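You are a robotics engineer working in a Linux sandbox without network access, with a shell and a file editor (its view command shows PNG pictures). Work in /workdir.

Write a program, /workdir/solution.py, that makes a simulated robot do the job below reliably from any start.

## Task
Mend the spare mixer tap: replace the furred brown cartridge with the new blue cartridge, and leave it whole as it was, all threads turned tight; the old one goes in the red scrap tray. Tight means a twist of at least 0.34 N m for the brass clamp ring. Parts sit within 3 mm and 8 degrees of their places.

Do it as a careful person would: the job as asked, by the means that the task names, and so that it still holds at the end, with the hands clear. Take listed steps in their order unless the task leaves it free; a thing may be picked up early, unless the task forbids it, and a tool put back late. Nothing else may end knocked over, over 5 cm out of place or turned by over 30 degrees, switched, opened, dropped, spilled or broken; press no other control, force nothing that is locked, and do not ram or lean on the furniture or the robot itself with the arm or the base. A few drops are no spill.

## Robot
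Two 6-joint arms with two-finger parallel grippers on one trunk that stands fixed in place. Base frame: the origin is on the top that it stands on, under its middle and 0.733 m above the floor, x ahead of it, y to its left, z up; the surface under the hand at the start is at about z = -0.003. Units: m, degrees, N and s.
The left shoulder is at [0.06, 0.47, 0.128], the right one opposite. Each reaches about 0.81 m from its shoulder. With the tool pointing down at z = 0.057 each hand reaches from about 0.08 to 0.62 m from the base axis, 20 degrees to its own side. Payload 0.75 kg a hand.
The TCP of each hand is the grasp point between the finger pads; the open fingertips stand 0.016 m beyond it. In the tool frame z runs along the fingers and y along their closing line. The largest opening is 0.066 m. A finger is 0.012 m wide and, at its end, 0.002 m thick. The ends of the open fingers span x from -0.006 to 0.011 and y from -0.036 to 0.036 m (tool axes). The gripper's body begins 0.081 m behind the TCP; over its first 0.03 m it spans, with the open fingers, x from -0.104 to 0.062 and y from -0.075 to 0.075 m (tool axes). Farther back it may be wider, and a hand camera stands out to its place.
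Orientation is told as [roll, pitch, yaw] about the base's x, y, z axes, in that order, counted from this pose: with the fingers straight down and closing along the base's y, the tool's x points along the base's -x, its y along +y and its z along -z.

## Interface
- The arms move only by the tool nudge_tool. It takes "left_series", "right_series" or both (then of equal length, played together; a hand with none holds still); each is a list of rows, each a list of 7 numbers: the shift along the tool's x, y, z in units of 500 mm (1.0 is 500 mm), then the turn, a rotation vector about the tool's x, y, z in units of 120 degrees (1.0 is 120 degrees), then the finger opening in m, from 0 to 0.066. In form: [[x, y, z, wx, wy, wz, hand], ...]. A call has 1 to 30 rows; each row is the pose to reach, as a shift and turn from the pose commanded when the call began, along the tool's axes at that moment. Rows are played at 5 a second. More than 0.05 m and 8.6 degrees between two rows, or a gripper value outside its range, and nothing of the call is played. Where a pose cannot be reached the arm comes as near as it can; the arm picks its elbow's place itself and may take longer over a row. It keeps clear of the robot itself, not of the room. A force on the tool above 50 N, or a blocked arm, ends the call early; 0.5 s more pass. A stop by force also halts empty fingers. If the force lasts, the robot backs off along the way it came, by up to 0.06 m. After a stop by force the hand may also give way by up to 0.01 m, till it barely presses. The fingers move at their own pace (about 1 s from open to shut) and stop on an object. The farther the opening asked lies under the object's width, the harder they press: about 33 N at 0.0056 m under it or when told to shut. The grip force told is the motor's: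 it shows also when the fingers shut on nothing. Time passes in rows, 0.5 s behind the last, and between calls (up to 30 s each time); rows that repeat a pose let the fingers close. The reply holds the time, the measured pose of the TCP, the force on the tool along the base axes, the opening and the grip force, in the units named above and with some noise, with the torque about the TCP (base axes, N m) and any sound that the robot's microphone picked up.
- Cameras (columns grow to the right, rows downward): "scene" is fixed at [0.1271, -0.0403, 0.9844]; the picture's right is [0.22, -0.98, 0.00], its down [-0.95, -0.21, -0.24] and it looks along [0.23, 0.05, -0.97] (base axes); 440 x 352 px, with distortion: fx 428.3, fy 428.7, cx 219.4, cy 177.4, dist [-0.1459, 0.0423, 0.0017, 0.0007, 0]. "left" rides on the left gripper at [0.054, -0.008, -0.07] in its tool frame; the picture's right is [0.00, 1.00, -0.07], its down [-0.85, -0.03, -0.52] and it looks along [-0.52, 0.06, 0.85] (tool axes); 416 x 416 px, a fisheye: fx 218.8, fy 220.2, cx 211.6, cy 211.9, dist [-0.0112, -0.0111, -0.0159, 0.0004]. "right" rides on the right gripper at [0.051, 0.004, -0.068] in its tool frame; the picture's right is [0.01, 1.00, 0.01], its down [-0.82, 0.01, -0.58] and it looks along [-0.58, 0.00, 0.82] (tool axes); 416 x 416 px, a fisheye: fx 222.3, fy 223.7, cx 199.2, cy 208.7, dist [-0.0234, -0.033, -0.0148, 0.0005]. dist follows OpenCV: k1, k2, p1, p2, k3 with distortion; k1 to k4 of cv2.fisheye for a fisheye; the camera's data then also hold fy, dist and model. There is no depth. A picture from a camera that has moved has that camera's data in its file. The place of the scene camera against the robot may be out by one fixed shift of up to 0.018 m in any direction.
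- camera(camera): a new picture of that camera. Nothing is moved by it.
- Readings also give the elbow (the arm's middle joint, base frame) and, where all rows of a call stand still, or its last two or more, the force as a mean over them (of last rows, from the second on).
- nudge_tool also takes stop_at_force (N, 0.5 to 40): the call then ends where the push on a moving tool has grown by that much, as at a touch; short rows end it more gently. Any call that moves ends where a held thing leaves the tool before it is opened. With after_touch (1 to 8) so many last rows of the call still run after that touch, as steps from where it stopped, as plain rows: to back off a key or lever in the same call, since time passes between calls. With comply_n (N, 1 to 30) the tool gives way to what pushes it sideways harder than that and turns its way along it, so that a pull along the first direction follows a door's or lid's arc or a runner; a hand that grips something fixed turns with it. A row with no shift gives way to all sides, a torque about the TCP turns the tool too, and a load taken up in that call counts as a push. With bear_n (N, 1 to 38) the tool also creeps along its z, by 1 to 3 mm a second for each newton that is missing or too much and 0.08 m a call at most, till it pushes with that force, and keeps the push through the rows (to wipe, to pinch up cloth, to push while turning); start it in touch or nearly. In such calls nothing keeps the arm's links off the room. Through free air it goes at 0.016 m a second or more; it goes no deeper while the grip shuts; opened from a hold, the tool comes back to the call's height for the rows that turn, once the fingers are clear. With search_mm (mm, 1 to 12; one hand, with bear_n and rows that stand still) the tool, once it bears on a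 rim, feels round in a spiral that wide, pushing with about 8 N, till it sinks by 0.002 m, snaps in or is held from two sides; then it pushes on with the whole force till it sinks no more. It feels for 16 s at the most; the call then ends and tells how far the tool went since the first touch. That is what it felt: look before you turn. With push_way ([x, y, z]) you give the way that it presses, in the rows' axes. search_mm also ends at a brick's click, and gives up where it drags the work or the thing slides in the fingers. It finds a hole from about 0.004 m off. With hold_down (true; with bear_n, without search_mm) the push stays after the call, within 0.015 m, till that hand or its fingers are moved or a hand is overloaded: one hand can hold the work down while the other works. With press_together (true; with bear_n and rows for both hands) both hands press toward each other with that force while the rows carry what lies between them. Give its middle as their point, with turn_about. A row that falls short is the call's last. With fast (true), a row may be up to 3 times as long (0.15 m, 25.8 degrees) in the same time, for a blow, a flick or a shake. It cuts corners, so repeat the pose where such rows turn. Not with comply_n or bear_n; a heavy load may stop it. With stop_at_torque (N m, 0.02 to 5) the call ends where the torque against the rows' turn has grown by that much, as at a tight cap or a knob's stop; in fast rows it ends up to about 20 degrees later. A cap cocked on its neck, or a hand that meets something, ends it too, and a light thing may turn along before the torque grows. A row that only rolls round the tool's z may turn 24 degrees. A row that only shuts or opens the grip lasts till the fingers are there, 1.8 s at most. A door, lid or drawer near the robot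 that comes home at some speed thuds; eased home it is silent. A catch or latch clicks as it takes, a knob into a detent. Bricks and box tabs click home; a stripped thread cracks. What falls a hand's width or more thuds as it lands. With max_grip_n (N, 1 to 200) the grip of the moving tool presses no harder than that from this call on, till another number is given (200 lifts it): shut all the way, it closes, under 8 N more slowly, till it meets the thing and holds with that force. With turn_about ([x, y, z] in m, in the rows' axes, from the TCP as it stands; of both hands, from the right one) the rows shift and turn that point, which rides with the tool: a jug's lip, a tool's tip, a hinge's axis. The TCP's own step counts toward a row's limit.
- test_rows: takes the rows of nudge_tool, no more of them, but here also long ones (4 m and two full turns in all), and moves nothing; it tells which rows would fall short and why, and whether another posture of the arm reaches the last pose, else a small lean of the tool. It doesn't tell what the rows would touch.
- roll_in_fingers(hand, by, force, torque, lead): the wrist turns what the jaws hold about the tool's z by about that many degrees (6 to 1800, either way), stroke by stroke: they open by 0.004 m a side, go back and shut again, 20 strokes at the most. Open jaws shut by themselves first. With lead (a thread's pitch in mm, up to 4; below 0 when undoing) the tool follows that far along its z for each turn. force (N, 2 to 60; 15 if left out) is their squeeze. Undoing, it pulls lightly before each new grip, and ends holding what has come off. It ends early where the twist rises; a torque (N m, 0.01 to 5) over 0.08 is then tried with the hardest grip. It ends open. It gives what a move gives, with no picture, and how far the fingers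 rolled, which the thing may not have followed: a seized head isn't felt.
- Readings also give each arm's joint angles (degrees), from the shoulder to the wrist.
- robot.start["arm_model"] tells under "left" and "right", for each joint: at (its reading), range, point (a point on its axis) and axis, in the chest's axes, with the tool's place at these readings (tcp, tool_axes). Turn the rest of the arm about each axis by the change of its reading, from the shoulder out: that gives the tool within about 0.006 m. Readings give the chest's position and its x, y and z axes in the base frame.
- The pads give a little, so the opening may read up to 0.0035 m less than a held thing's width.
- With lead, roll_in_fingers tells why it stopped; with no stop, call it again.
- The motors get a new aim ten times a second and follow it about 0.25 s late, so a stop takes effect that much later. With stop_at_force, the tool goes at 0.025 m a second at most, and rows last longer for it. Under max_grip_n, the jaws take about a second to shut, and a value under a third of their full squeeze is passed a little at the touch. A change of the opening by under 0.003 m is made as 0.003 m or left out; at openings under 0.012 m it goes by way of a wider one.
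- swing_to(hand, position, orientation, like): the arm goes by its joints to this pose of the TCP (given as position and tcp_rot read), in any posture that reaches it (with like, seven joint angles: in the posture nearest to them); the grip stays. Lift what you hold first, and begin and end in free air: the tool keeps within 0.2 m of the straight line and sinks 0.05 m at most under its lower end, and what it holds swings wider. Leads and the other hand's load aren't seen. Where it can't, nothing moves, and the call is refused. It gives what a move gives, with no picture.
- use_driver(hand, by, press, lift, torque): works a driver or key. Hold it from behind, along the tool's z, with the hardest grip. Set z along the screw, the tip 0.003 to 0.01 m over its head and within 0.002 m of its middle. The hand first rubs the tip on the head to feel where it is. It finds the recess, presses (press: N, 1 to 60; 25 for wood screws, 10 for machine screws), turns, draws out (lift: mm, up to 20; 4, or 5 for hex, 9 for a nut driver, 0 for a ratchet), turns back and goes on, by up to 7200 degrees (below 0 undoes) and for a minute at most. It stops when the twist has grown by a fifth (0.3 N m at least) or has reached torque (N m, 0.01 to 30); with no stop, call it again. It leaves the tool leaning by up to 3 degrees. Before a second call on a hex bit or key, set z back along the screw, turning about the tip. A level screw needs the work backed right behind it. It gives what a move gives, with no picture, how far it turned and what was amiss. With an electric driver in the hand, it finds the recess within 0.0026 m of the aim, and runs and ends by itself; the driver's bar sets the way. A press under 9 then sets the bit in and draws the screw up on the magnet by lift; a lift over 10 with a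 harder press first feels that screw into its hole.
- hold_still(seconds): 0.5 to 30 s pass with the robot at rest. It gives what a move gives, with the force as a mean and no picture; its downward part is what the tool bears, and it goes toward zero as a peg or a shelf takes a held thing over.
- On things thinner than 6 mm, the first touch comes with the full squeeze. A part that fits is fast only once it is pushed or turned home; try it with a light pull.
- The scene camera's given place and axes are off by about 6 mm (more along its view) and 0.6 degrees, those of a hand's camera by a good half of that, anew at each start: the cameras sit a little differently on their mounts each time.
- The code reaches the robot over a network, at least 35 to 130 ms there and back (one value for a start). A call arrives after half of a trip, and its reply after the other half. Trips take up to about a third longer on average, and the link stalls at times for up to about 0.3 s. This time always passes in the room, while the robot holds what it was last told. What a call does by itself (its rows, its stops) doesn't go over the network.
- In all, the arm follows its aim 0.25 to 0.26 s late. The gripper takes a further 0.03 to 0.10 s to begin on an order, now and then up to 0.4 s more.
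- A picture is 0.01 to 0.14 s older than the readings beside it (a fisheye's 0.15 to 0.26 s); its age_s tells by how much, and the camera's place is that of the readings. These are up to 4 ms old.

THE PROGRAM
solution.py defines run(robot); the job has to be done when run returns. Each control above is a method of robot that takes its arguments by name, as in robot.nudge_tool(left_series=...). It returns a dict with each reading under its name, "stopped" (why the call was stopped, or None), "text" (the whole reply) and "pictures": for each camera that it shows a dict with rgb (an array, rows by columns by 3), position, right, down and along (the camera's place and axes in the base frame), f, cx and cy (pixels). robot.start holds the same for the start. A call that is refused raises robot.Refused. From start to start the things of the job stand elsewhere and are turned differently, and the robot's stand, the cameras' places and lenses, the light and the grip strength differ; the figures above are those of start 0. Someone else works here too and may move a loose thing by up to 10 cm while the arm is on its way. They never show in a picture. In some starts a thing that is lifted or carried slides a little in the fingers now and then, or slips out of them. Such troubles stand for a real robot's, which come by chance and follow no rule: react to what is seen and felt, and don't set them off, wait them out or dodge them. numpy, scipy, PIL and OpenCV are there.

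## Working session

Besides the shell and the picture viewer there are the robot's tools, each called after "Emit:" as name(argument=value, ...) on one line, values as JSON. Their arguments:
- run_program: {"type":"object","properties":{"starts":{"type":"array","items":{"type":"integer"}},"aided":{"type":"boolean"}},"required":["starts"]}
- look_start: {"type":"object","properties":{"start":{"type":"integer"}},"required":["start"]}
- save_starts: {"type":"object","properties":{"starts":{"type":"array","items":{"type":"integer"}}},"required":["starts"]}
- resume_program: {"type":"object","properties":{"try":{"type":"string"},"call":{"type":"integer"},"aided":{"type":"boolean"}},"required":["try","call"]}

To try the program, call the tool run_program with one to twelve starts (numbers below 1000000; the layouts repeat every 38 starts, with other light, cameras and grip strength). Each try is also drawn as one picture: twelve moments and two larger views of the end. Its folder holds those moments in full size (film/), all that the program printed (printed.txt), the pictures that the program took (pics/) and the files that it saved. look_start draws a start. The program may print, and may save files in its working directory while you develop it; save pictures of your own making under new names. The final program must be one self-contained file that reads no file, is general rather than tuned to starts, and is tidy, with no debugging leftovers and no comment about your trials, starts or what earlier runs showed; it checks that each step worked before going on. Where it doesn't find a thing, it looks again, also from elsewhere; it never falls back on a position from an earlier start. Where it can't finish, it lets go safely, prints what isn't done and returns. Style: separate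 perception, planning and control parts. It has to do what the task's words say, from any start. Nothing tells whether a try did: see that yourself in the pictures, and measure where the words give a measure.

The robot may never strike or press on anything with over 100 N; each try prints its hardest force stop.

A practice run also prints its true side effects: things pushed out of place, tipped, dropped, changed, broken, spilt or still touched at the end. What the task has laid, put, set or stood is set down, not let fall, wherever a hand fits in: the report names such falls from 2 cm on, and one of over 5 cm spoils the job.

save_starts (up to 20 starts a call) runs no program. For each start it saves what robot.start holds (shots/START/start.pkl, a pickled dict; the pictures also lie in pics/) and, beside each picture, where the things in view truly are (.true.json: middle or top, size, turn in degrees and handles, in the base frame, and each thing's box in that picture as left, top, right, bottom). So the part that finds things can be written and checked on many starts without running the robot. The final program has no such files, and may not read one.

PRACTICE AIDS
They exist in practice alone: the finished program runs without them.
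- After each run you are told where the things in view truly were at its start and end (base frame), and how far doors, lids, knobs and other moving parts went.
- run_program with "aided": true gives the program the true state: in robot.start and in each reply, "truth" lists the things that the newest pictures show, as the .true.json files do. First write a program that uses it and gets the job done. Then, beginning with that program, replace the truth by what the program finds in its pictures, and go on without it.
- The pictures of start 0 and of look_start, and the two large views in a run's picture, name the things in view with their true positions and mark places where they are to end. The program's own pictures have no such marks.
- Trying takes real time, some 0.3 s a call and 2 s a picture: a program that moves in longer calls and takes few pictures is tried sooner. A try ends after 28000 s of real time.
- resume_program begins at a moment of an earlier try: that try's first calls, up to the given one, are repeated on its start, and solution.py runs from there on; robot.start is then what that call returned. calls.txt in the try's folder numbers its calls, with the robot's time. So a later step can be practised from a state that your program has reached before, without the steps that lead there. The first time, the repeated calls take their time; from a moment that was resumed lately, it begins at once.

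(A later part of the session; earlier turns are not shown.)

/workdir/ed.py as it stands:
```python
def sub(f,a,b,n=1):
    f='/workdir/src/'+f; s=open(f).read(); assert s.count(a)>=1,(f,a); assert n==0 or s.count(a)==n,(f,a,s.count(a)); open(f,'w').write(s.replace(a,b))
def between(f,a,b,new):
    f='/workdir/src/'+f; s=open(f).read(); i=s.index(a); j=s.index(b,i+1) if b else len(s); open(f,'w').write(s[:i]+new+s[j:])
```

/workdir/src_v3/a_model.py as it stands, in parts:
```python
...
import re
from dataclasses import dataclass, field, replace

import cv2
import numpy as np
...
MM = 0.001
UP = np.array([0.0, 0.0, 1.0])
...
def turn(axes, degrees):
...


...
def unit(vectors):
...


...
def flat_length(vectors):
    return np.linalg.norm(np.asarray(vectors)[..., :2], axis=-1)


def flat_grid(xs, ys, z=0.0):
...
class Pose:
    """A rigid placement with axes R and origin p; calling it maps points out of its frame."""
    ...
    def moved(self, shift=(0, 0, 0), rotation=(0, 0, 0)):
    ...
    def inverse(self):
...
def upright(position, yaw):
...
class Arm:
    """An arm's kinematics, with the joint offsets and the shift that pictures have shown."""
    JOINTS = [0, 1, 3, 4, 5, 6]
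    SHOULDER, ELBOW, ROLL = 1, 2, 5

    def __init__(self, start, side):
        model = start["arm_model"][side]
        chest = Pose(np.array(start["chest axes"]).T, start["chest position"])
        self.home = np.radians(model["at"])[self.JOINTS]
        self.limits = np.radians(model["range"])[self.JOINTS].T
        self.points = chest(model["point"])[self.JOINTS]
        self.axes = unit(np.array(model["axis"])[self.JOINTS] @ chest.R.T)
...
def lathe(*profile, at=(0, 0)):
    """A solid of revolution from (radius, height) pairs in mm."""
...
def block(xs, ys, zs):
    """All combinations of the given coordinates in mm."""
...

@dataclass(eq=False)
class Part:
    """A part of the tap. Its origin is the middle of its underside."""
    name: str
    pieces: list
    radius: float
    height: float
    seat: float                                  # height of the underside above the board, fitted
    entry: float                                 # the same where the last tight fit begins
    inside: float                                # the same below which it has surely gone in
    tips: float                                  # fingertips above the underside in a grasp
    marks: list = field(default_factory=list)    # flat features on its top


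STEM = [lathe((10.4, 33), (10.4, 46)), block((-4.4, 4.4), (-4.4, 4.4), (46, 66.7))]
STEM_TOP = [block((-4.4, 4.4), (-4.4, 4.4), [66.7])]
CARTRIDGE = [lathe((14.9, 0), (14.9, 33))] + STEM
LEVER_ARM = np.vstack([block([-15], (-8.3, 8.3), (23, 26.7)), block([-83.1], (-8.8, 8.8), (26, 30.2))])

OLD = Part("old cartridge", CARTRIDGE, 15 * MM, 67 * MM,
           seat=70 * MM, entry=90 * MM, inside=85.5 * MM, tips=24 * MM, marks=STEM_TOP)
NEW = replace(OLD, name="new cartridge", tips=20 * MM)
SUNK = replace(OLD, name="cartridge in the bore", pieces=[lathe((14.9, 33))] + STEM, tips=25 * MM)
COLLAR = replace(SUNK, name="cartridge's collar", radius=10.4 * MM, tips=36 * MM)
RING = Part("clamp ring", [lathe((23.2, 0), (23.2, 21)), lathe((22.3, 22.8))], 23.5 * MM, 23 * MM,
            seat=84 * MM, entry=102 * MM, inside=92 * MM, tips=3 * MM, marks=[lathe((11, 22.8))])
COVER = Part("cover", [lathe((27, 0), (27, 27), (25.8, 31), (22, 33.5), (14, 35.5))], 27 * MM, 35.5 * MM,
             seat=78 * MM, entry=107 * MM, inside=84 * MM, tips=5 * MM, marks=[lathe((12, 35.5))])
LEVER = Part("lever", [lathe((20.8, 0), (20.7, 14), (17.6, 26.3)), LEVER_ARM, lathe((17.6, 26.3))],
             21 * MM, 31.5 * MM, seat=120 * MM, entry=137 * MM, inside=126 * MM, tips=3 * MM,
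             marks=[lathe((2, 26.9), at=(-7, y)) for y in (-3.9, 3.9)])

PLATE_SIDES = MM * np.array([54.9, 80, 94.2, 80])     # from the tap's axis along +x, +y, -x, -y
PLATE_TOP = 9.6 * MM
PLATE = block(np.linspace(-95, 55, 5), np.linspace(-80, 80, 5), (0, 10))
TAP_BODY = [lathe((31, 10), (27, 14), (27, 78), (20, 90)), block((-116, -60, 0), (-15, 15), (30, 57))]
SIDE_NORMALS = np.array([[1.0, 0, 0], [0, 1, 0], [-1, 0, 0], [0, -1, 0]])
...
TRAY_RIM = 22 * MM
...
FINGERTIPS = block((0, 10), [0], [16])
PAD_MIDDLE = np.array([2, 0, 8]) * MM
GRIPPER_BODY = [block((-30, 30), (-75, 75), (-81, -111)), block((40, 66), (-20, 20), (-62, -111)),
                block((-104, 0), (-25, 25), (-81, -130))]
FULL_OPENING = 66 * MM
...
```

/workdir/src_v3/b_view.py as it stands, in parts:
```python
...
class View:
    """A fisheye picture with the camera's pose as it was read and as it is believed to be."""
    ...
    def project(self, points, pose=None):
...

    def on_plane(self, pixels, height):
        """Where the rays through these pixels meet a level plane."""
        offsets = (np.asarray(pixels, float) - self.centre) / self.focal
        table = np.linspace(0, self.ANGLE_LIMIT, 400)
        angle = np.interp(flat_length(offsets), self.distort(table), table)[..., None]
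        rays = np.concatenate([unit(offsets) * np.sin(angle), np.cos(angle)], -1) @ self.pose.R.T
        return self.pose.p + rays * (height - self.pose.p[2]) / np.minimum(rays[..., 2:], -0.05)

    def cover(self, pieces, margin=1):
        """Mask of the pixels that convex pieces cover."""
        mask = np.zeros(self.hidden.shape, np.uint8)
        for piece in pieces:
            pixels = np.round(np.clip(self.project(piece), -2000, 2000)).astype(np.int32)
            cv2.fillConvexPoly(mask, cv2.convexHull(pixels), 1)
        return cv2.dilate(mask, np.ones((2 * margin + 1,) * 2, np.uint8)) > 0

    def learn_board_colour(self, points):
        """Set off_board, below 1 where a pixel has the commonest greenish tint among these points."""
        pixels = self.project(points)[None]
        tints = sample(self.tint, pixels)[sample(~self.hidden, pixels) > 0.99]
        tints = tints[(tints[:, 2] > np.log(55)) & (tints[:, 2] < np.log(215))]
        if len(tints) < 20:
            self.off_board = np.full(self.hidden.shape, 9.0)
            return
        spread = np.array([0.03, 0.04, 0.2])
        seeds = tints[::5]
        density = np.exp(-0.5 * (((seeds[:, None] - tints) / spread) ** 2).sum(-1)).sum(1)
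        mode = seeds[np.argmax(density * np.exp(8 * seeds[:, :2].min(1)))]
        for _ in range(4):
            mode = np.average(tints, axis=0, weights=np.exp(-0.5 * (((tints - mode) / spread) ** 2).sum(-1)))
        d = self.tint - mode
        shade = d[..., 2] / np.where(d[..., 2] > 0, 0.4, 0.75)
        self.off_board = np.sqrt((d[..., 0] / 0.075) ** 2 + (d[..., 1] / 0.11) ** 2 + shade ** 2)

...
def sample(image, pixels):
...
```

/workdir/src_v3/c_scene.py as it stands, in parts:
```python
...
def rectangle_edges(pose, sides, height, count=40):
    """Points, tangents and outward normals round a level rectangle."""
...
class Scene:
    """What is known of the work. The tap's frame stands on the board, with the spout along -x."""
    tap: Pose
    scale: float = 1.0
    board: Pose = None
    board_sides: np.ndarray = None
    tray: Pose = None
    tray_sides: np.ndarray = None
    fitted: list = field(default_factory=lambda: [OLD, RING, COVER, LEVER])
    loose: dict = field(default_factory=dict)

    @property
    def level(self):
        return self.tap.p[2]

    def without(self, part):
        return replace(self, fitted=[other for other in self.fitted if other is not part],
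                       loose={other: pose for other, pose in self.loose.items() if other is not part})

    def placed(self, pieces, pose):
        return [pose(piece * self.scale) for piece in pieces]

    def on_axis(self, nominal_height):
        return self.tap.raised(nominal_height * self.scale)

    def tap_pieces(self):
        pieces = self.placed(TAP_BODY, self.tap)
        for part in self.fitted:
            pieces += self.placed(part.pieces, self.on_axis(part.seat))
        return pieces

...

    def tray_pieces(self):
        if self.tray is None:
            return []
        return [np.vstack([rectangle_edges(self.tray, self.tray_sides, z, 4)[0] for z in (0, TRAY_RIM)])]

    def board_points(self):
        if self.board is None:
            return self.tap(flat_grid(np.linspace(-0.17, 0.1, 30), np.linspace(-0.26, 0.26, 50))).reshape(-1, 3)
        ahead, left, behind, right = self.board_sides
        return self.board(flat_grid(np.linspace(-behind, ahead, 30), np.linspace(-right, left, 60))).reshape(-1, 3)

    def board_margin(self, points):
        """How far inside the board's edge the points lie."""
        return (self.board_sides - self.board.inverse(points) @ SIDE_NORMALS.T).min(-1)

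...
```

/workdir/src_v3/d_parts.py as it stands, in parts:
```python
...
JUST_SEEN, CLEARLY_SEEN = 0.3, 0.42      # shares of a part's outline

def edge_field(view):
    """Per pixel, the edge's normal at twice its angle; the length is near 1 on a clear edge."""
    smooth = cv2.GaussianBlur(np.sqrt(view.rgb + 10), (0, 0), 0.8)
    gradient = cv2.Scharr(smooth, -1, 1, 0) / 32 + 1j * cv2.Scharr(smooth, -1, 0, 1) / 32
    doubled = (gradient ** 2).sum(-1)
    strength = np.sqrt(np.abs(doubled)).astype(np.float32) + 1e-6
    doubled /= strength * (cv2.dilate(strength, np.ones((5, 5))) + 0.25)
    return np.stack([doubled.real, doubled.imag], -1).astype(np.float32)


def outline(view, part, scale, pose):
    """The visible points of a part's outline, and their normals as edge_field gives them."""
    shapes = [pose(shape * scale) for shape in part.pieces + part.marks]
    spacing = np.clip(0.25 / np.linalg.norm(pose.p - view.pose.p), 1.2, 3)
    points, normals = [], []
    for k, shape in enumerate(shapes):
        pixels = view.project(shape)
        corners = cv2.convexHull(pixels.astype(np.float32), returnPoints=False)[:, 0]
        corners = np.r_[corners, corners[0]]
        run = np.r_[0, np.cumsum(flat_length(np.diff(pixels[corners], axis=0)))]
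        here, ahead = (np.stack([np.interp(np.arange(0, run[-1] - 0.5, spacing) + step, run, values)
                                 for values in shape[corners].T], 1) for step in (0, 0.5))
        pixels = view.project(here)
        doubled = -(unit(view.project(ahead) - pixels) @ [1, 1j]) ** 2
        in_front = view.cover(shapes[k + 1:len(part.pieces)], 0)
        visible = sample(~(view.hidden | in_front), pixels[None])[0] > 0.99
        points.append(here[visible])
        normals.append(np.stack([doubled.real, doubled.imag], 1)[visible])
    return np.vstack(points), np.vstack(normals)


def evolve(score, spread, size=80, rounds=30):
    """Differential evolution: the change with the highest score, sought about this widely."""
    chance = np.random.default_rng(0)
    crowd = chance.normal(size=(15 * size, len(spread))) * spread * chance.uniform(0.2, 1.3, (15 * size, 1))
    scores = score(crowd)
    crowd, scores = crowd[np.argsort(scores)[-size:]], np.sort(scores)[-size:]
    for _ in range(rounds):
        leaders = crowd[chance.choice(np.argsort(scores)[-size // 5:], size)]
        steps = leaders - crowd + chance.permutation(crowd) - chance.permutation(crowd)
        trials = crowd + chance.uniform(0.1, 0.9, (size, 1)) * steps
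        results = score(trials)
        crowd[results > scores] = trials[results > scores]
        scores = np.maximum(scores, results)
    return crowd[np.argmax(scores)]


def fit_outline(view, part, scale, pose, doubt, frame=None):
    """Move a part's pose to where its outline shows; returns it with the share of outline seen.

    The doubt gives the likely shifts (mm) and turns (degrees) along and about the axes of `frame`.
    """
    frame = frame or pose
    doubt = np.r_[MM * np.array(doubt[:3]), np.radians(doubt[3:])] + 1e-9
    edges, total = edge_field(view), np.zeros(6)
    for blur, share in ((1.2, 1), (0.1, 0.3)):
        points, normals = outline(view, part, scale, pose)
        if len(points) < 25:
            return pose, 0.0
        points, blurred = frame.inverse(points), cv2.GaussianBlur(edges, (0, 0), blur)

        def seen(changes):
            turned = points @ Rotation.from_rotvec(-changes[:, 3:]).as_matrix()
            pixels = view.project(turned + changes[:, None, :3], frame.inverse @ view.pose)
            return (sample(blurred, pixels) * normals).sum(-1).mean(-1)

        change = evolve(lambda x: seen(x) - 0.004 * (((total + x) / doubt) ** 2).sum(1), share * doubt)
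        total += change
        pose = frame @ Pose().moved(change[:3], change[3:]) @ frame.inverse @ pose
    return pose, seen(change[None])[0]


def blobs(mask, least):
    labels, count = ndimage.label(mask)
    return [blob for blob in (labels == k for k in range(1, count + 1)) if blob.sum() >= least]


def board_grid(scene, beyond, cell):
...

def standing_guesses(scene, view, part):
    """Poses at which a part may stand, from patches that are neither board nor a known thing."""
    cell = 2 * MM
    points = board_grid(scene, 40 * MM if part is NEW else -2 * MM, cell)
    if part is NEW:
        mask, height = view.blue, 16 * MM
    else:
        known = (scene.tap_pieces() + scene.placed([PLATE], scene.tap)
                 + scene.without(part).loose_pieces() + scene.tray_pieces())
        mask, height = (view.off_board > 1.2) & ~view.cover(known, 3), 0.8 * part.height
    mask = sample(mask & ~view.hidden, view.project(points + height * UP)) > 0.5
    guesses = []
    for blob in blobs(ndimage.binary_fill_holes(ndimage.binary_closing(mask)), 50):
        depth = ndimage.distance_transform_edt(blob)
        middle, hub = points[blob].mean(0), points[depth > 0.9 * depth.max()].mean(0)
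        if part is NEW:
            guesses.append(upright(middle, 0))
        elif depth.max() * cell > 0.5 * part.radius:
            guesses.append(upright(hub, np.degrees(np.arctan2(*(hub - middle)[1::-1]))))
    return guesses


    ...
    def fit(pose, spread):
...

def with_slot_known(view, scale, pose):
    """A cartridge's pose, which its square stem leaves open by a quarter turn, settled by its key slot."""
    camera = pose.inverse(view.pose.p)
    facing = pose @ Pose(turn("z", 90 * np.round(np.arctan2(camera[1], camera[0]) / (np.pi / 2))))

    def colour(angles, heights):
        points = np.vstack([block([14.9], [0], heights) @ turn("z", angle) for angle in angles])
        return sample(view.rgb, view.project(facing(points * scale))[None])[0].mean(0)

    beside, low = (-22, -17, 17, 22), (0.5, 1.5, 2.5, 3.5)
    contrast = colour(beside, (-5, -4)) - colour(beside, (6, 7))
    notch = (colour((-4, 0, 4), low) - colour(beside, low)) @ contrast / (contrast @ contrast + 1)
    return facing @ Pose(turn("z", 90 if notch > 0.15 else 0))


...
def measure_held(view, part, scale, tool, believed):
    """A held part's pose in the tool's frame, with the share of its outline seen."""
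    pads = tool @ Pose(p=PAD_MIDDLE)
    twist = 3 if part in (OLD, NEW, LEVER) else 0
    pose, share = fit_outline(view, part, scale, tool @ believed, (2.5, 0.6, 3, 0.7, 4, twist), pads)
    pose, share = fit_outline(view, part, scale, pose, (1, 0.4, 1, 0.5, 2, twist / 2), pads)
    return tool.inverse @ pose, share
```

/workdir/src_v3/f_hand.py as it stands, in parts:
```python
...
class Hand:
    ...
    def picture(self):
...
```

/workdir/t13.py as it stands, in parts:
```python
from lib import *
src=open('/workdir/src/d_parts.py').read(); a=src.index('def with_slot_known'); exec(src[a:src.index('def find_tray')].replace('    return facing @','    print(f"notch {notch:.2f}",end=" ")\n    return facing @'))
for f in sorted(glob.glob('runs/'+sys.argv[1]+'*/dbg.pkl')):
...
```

```bash
cd /workdir && python - <<'E'
from ed import *
# ---------- model
sub('a_model.py','''from dataclasses import dataclass, field, replace
''','''from dataclasses import dataclass, field, replace
from functools import cached_property
''')
sub('a_model.py','SHOULDER, ELBOW, ROLL = 1, 2, 5','SHOULDER, ELBOW, WRIST, ROLL = 1, 2, 4, 5')
between('a_model.py','@dataclass(eq=False)','PLATE_SIDES =','''@dataclass(eq=False)
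class Part:
    """A part of the tap. Its origin is the middle of its underside."""
    name: str
    pieces: list
    radius: float
    height: float
    seat: float        # height of the underside above the board, fitted
    entry: float       # the same where the last tight fit begins
    inside: float      # the same below which it has surely gone in
    tips: float        # fingertips above the underside in a grasp
    top: list          # flat features that show from above
    underside: list    # the same from below


STEM = [lathe((10.4, 33), (10.4, 46)), block((-4.4, 4.4), (-4.4, 4.4), (46, 66.7))]
LEVER_ARM = np.vstack([block([-15], (-8.3, 8.3), (23, 26.7)), block([-83.1], (-8.8, 8.8), (26, 30.2))])

OLD = Part("old cartridge", [lathe((14.9, 0), (14.9, 33))] + STEM, 15 * MM, 67 * MM,
           seat=70 * MM, entry=90 * MM, inside=85.5 * MM, tips=24 * MM,
           top=[block((-4.4, 4.4), (-4.4, 4.4), [66.7])], underside=[])
NEW = replace(OLD, name="new cartridge", tips=20 * MM)
SUNK = replace(OLD, name="cartridge in the bore", pieces=[lathe((14.9, 33))] + STEM, tips=25 * MM)
COLLAR = replace(SUNK, name="cartridge's collar", radius=10.4 * MM, tips=36 * MM)
RING = Part("clamp ring", [lathe((23.2, 0), (23.2, 21)), lathe((22.3, 22.8))], 23.5 * MM, 23 * MM,
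            seat=84 * MM, entry=102 * MM, inside=92 * MM, tips=3 * MM,
            top=[lathe((11, 22.8))], underside=[lathe((20, 0))])
COVER = Part("cover", [lathe((27, 0), (27, 27), (25.8, 31), (22, 33.5), (14, 35.5))], 27 * MM, 35.5 * MM,
             seat=78 * MM, entry=107 * MM, inside=84 * MM, tips=5 * MM,
             top=[lathe((12, 35.5))], underside=[lathe((25, 0))])
LEVER = Part("lever", [lathe((20.8, 0), (20.7, 14), (17.6, 26.3)), LEVER_ARM, lathe((17.6, 26.3))],
             21 * MM, 31.5 * MM, seat=120 * MM, entry=137 * MM, inside=126 * MM, tips=3 * MM,
             top=[lathe((2, 26.9), at=(-7, y)) for y in (-3.9, 3.9)], underside=[block((-5, 5), (-5, 5), [0])])

''')
sub('a_model.py','''PAD_MIDDLE = np.array([2, 0, 8]) * MM
''','''PAD_MIDDLE = np.array([2, 0, 8]) * MM
LOWEST_PADS = 9 * MM     # above a part's underside
''')
# ---------- view
sub('b_view.py','''    def learn_board_colour(self''','''    @cached_property
    def edges(self):
        """Per pixel, the edge's normal at twice its angle; the length is near 1 on a clear edge."""
        smooth = cv2.GaussianBlur(np.sqrt(self.rgb + 10), (0, 0), 0.8)
        gradient = cv2.Scharr(smooth, -1, 1, 0) / 32 + 1j * cv2.Scharr(smooth, -1, 0, 1) / 32
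        doubled = (gradient ** 2).sum(-1)
        strength = np.sqrt(np.abs(doubled)).astype(np.float32) + 1e-6
        doubled /= strength * (cv2.dilate(strength, np.ones((5, 5))) + 0.25)
        return np.stack([doubled.real, doubled.imag], -1).astype(np.float32)

    def learn_board_colour(self''')
between('b_view.py','    def on_plane(self','    def cover(self','')
# ---------- scene
sub('c_scene.py','''    fitted: list = field(default_factory=lambda: [OLD, RING, COVER, LEVER])
    loose: dict = field(default_factory=dict)
''','''    fitted: dict = field(default_factory=lambda: dict.fromkeys([OLD, RING, COVER, LEVER], Pose()))
    loose: dict = field(default_factory=dict)
''')
sub('c_scene.py','''    """What is known of the work. The tap's frame stands on the board, with the spout along -x."""''',
'''    """What is known of the work. The tap's frame stands on the board, with the spout along -x.

    A loose part is listed with its pose, a fitted one with its offset from its seat.
    """''')
between('c_scene.py','    def without(self','    def placed(self','''    def forget(self, part):
        self.fitted.pop(part, None)
        self.loose.pop(part, None)

    def without(self, part):
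        rest = replace(self, fitted=dict(self.fitted), loose=dict(self.loose))
        rest.forget(part)
        return rest

''')
sub('c_scene.py','''    def on_axis(self''','''    def body(self, part, pose):
        return pose(np.vstack(part.pieces) * self.scale)

    def on_axis(self''')
sub('c_scene.py','''        for part in self.fitted:
            pieces += self.placed(part.pieces, self.on_axis(part.seat))''','''        for part, offset in self.fitted.items():
            pieces += self.placed(part.pieces, self.on_axis(part.seat) @ offset)''')
between('c_scene.py','    def tray_pieces(self','    def board_points(self','''    def tray_pieces(self):
        """The tray's floor and its four walls."""
        if self.tray is None:
            return []
        floor, rim = (rectangle_edges(self.tray, self.tray_sides, z, 4)[0] for z in (0, TRAY_RIM))
        return [floor, *np.hstack([floor.reshape(4, 4, 3), rim.reshape(4, 4, 3)])]

    def in_tray(self, part):
        if self.tray is None or part not in self.loose:
            return False
        points = self.body(part, self.tray.inverse @ self.loose[part])
        return np.all(points @ SIDE_NORMALS.T < self.tray_sides + 3 * MM) and points[:, 2].min() < TRAY_RIM / 2

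''')
# ---------- parts
between('d_parts.py','def edge_field(view)','def evolve(','''def outline(view, part, scale, pose):
    """The visible points of a part's outline, and their normals as View.edges gives them."""
    camera = pose.inverse(view.pose.p)
    pieces, marks = (part.pieces, part.top) if camera[2] > 0 else (part.pieces[::-1], part.underside)
    shapes = [pose(shape * scale) for shape in pieces + marks]
    spacing = np.clip(0.25 / np.linalg.norm(camera), 1.2, 3)
    points, normals = [], []
    for k, shape in enumerate(shapes):
        pixels = view.project(shape)
        corners = cv2.convexHull(pixels.astype(np.float32), returnPoints=False)[:, 0]
        corners = np.r_[corners, corners[0]]
        run = np.r_[0, np.cumsum(flat_length(np.diff(pixels[corners], axis=0)))]
        here, ahead = (np.stack([np.interp(np.arange(0, run[-1] - 0.5, spacing) + step, run, values)
                                 for values in shape[corners].T], 1) for step in (0, 0.5))
        pixels = view.project(here)
        doubled = -(unit(view.project(ahead) - pixels) @ [1, 1j]) ** 2
        in_front = view.cover(shapes[k + 1:len(pieces)], 0)
        visible = sample(~(view.hidden | in_front), pixels[None])[0] > 0.99
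        points.append(here[visible])
        normals.append(np.stack([doubled.real, doubled.imag], 1)[visible])
    return np.vstack(points), np.vstack(normals)


def agreement(edges, pixels, normals):
    """The share of an outline, given along the last axis, that lies on edges that run its way."""
    return (sample(edges, pixels) * normals).sum((-1, -2)) / max(len(normals), 60) if len(normals) else 0


''')
between('d_parts.py','def fit_outline(','def blobs(','''def fit_outline(views, part, scale, pose, doubt, frame=None):
    """Move a part's pose to where its outline shows; returns it with the share of outline seen.

    The doubt gives the likely shifts (mm) and turns (degrees) along and about the axes of `frame`.
    """
    frame = frame or pose
    doubt = np.r_[MM * np.array(doubt[:3]), np.radians(doubt[3:])] + 1e-9
    total = np.zeros(6)
    for blur, share in ((1.2, 1), (0.1, 0.3)):
        sights = [(view, cv2.GaussianBlur(view.edges, (0, 0), blur), *outline(view, part, scale, pose))
                  for view in views]

        def seen(changes):
            turns, shares = Rotation.from_rotvec(-changes[:, 3:]).as_matrix(), np.zeros(len(changes))
            for view, edges, points, normals in sights:
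                pixels = view.project(frame.inverse(points) @ turns + changes[:, None, :3], frame.inverse @ view.pose)
                shares += agreement(edges, pixels, normals) / len(views)
            return shares

        change = evolve(lambda x: seen(x) - 0.004 * (((total + x) / doubt) ** 2).sum(1), share * doubt)
        total += change
        pose = frame @ Pose().moved(change[:3], change[3:]) @ frame.inverse @ pose
    return pose, seen(change[None])[0]


''')
between('d_parts.py','def standing_guesses(','def with_slot_known(','''def best_fit(fits):
    """The best of some (pose, share) pairs; the pose is None if too little of it was seen."""
    pose, share = max(fits, key=lambda fit: fit[1], default=(None, 0))
    return pose if share >= JUST_SEEN else None, share


def refit(scene, view, part, pose, spread=2.5):
    """A loose part's pose within about this many millimetres of a guess, and the share seen."""
    twist = {NEW: 25, OLD: 25, LEVER: 2 * spread}.get(part, 0)
    if pose.tilt < 6 and abs(pose.p[2] - scene.level) < 4 * MM:
        standing = upright([*pose.p[:2], scene.level], pose.yaw)
        return fit_outline([view], part, scene.scale, standing, (spread, spread, 1.5, 0.5, 0.5, twist))
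    return fit_outline([view], part, scene.scale, pose, (spread, spread, spread, 3, 3, twist))


def find_new_cartridge(scene, view):
    """The pose of the blue cartridge if it stands in view, else None."""
    points = board_grid(scene, 40 * MM, 2 * MM)
    blue = sample(view.blue & ~view.hidden, view.project(points + 16 * MM * UP)) > 0.5
    guesses = [refit(scene, view, NEW, upright(points[blob].mean(0), 0), 5)[0]
               for blob in blobs(ndimage.binary_fill_holes(ndimage.binary_closing(blue)), 50)]
    return best_fit(refit(scene, view, NEW, guess, 1.5) for guess in guesses)[0]


def find_fallen(scene, views, part, place):
    """A part's pose near a place, however it lies, and the share seen."""
    span = np.arange(-42, 43, 3) * MM
    shifts = flat_grid(span, span).reshape(-1, 1, 3)
    fields = [cv2.GaussianBlur(view.edges, (0, 0), 1.5) for view in views]
    guesses = []
    for tilt in np.arange(0, 360 if part is LEVER else 181, 22.5):
        for yaw in range(0, 360, 10 if part is LEVER else 15 if tilt % 180 else 360):
            pose = Pose(turn("xz", [tilt, yaw]))
            body = scene.body(part, pose)
            pose = pose.moved([*(place - body.mean(0))[:2], scene.level + 3 * MM - body[:, 2].min()])
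            shares = np.zeros(len(shifts))
            for view, edges in zip(views, fields):
                points, normals = outline(view, part, scene.scale, pose)
                shares += agreement(edges, view.project(points[::2] + shifts), normals[::2])
            guesses.append((shares.max(), pose.moved(shifts[shares.argmax(), 0])))
    fits = []
    for _, pose in sorted(guesses, key=lambda guess: -guess[0])[:8]:
        for doubt in ((3, 3, 5, 10, 10, 10), (1.5, 1.5, 2, 5, 5, 5)):
            pose, share = fit_outline(views, part, scene.scale, pose, doubt, Pose(p=scene.body(part, pose).mean(0)))
        fits.append((pose, share))
    return best_fit(fits)


def find_on_tap(scene, views, part):
    """The pose of a part that has fallen back onto the tap, and the share seen."""
    shape, twist = (SUNK, 25) if part in (OLD, NEW) else (part, 15 if part is LEVER else 0)
    return best_fit(fit_outline(views, shape, scene.scale, scene.on_axis(height), (1.5, 1.5, 5, 4, 4, twist))
                    for height in np.linspace(part.seat, part.entry, 3))


def changed_places(scene, before, after):
    """Places on and round the board at which two pictures of the fixed camera differ, plainest first."""
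    old, new = (np.log(cv2.GaussianBlur(np.float32(picture["rgb"]), (0, 0), 1) + 20) for picture in (before, after))
    new -= np.median(new - old, axis=(0, 1))
    near = np.ones((5, 5))
    change = np.maximum(new - cv2.dilate(old, near), cv2.erode(old, near) - new).clip(0, 0.3).max(-1)
    points = board_grid(scene, 0.15, 4 * MM)
    local = (points + 15 * MM * UP - after["position"]) @ np.array([after[k] for k in ("right", "down", "along")]).T
    lens = np.array([[after["f"], 0, after["cx"]], [0, after["fy"], after["cy"]], [0, 0, 1]])
    pixels = cv2.projectPoints(local.reshape(-1, 3), np.zeros(3), np.zeros(3), lens, np.array(after["dist"], float))[0]
    change = cv2.GaussianBlur(sample(change, pixels.reshape(*points.shape[:2], 2)), (0, 0), 3)
    peaks = (change == ndimage.maximum_filter(change, 15)) & (change > 0.02)
    return list(points[peaks][np.argsort(-change[peaks])])


''')
sub('d_parts.py','fit_outline(view, part, scale, tool @ believed','fit_outline([view], part, scale, tool @ believed')
sub('d_parts.py','fit_outline(view, part, scale, pose, (1, 0.4','fit_outline([view], part, scale, pose, (1, 0.4')
E
grep -n "on_plane" src/*.py
```

```text
(no output)
```

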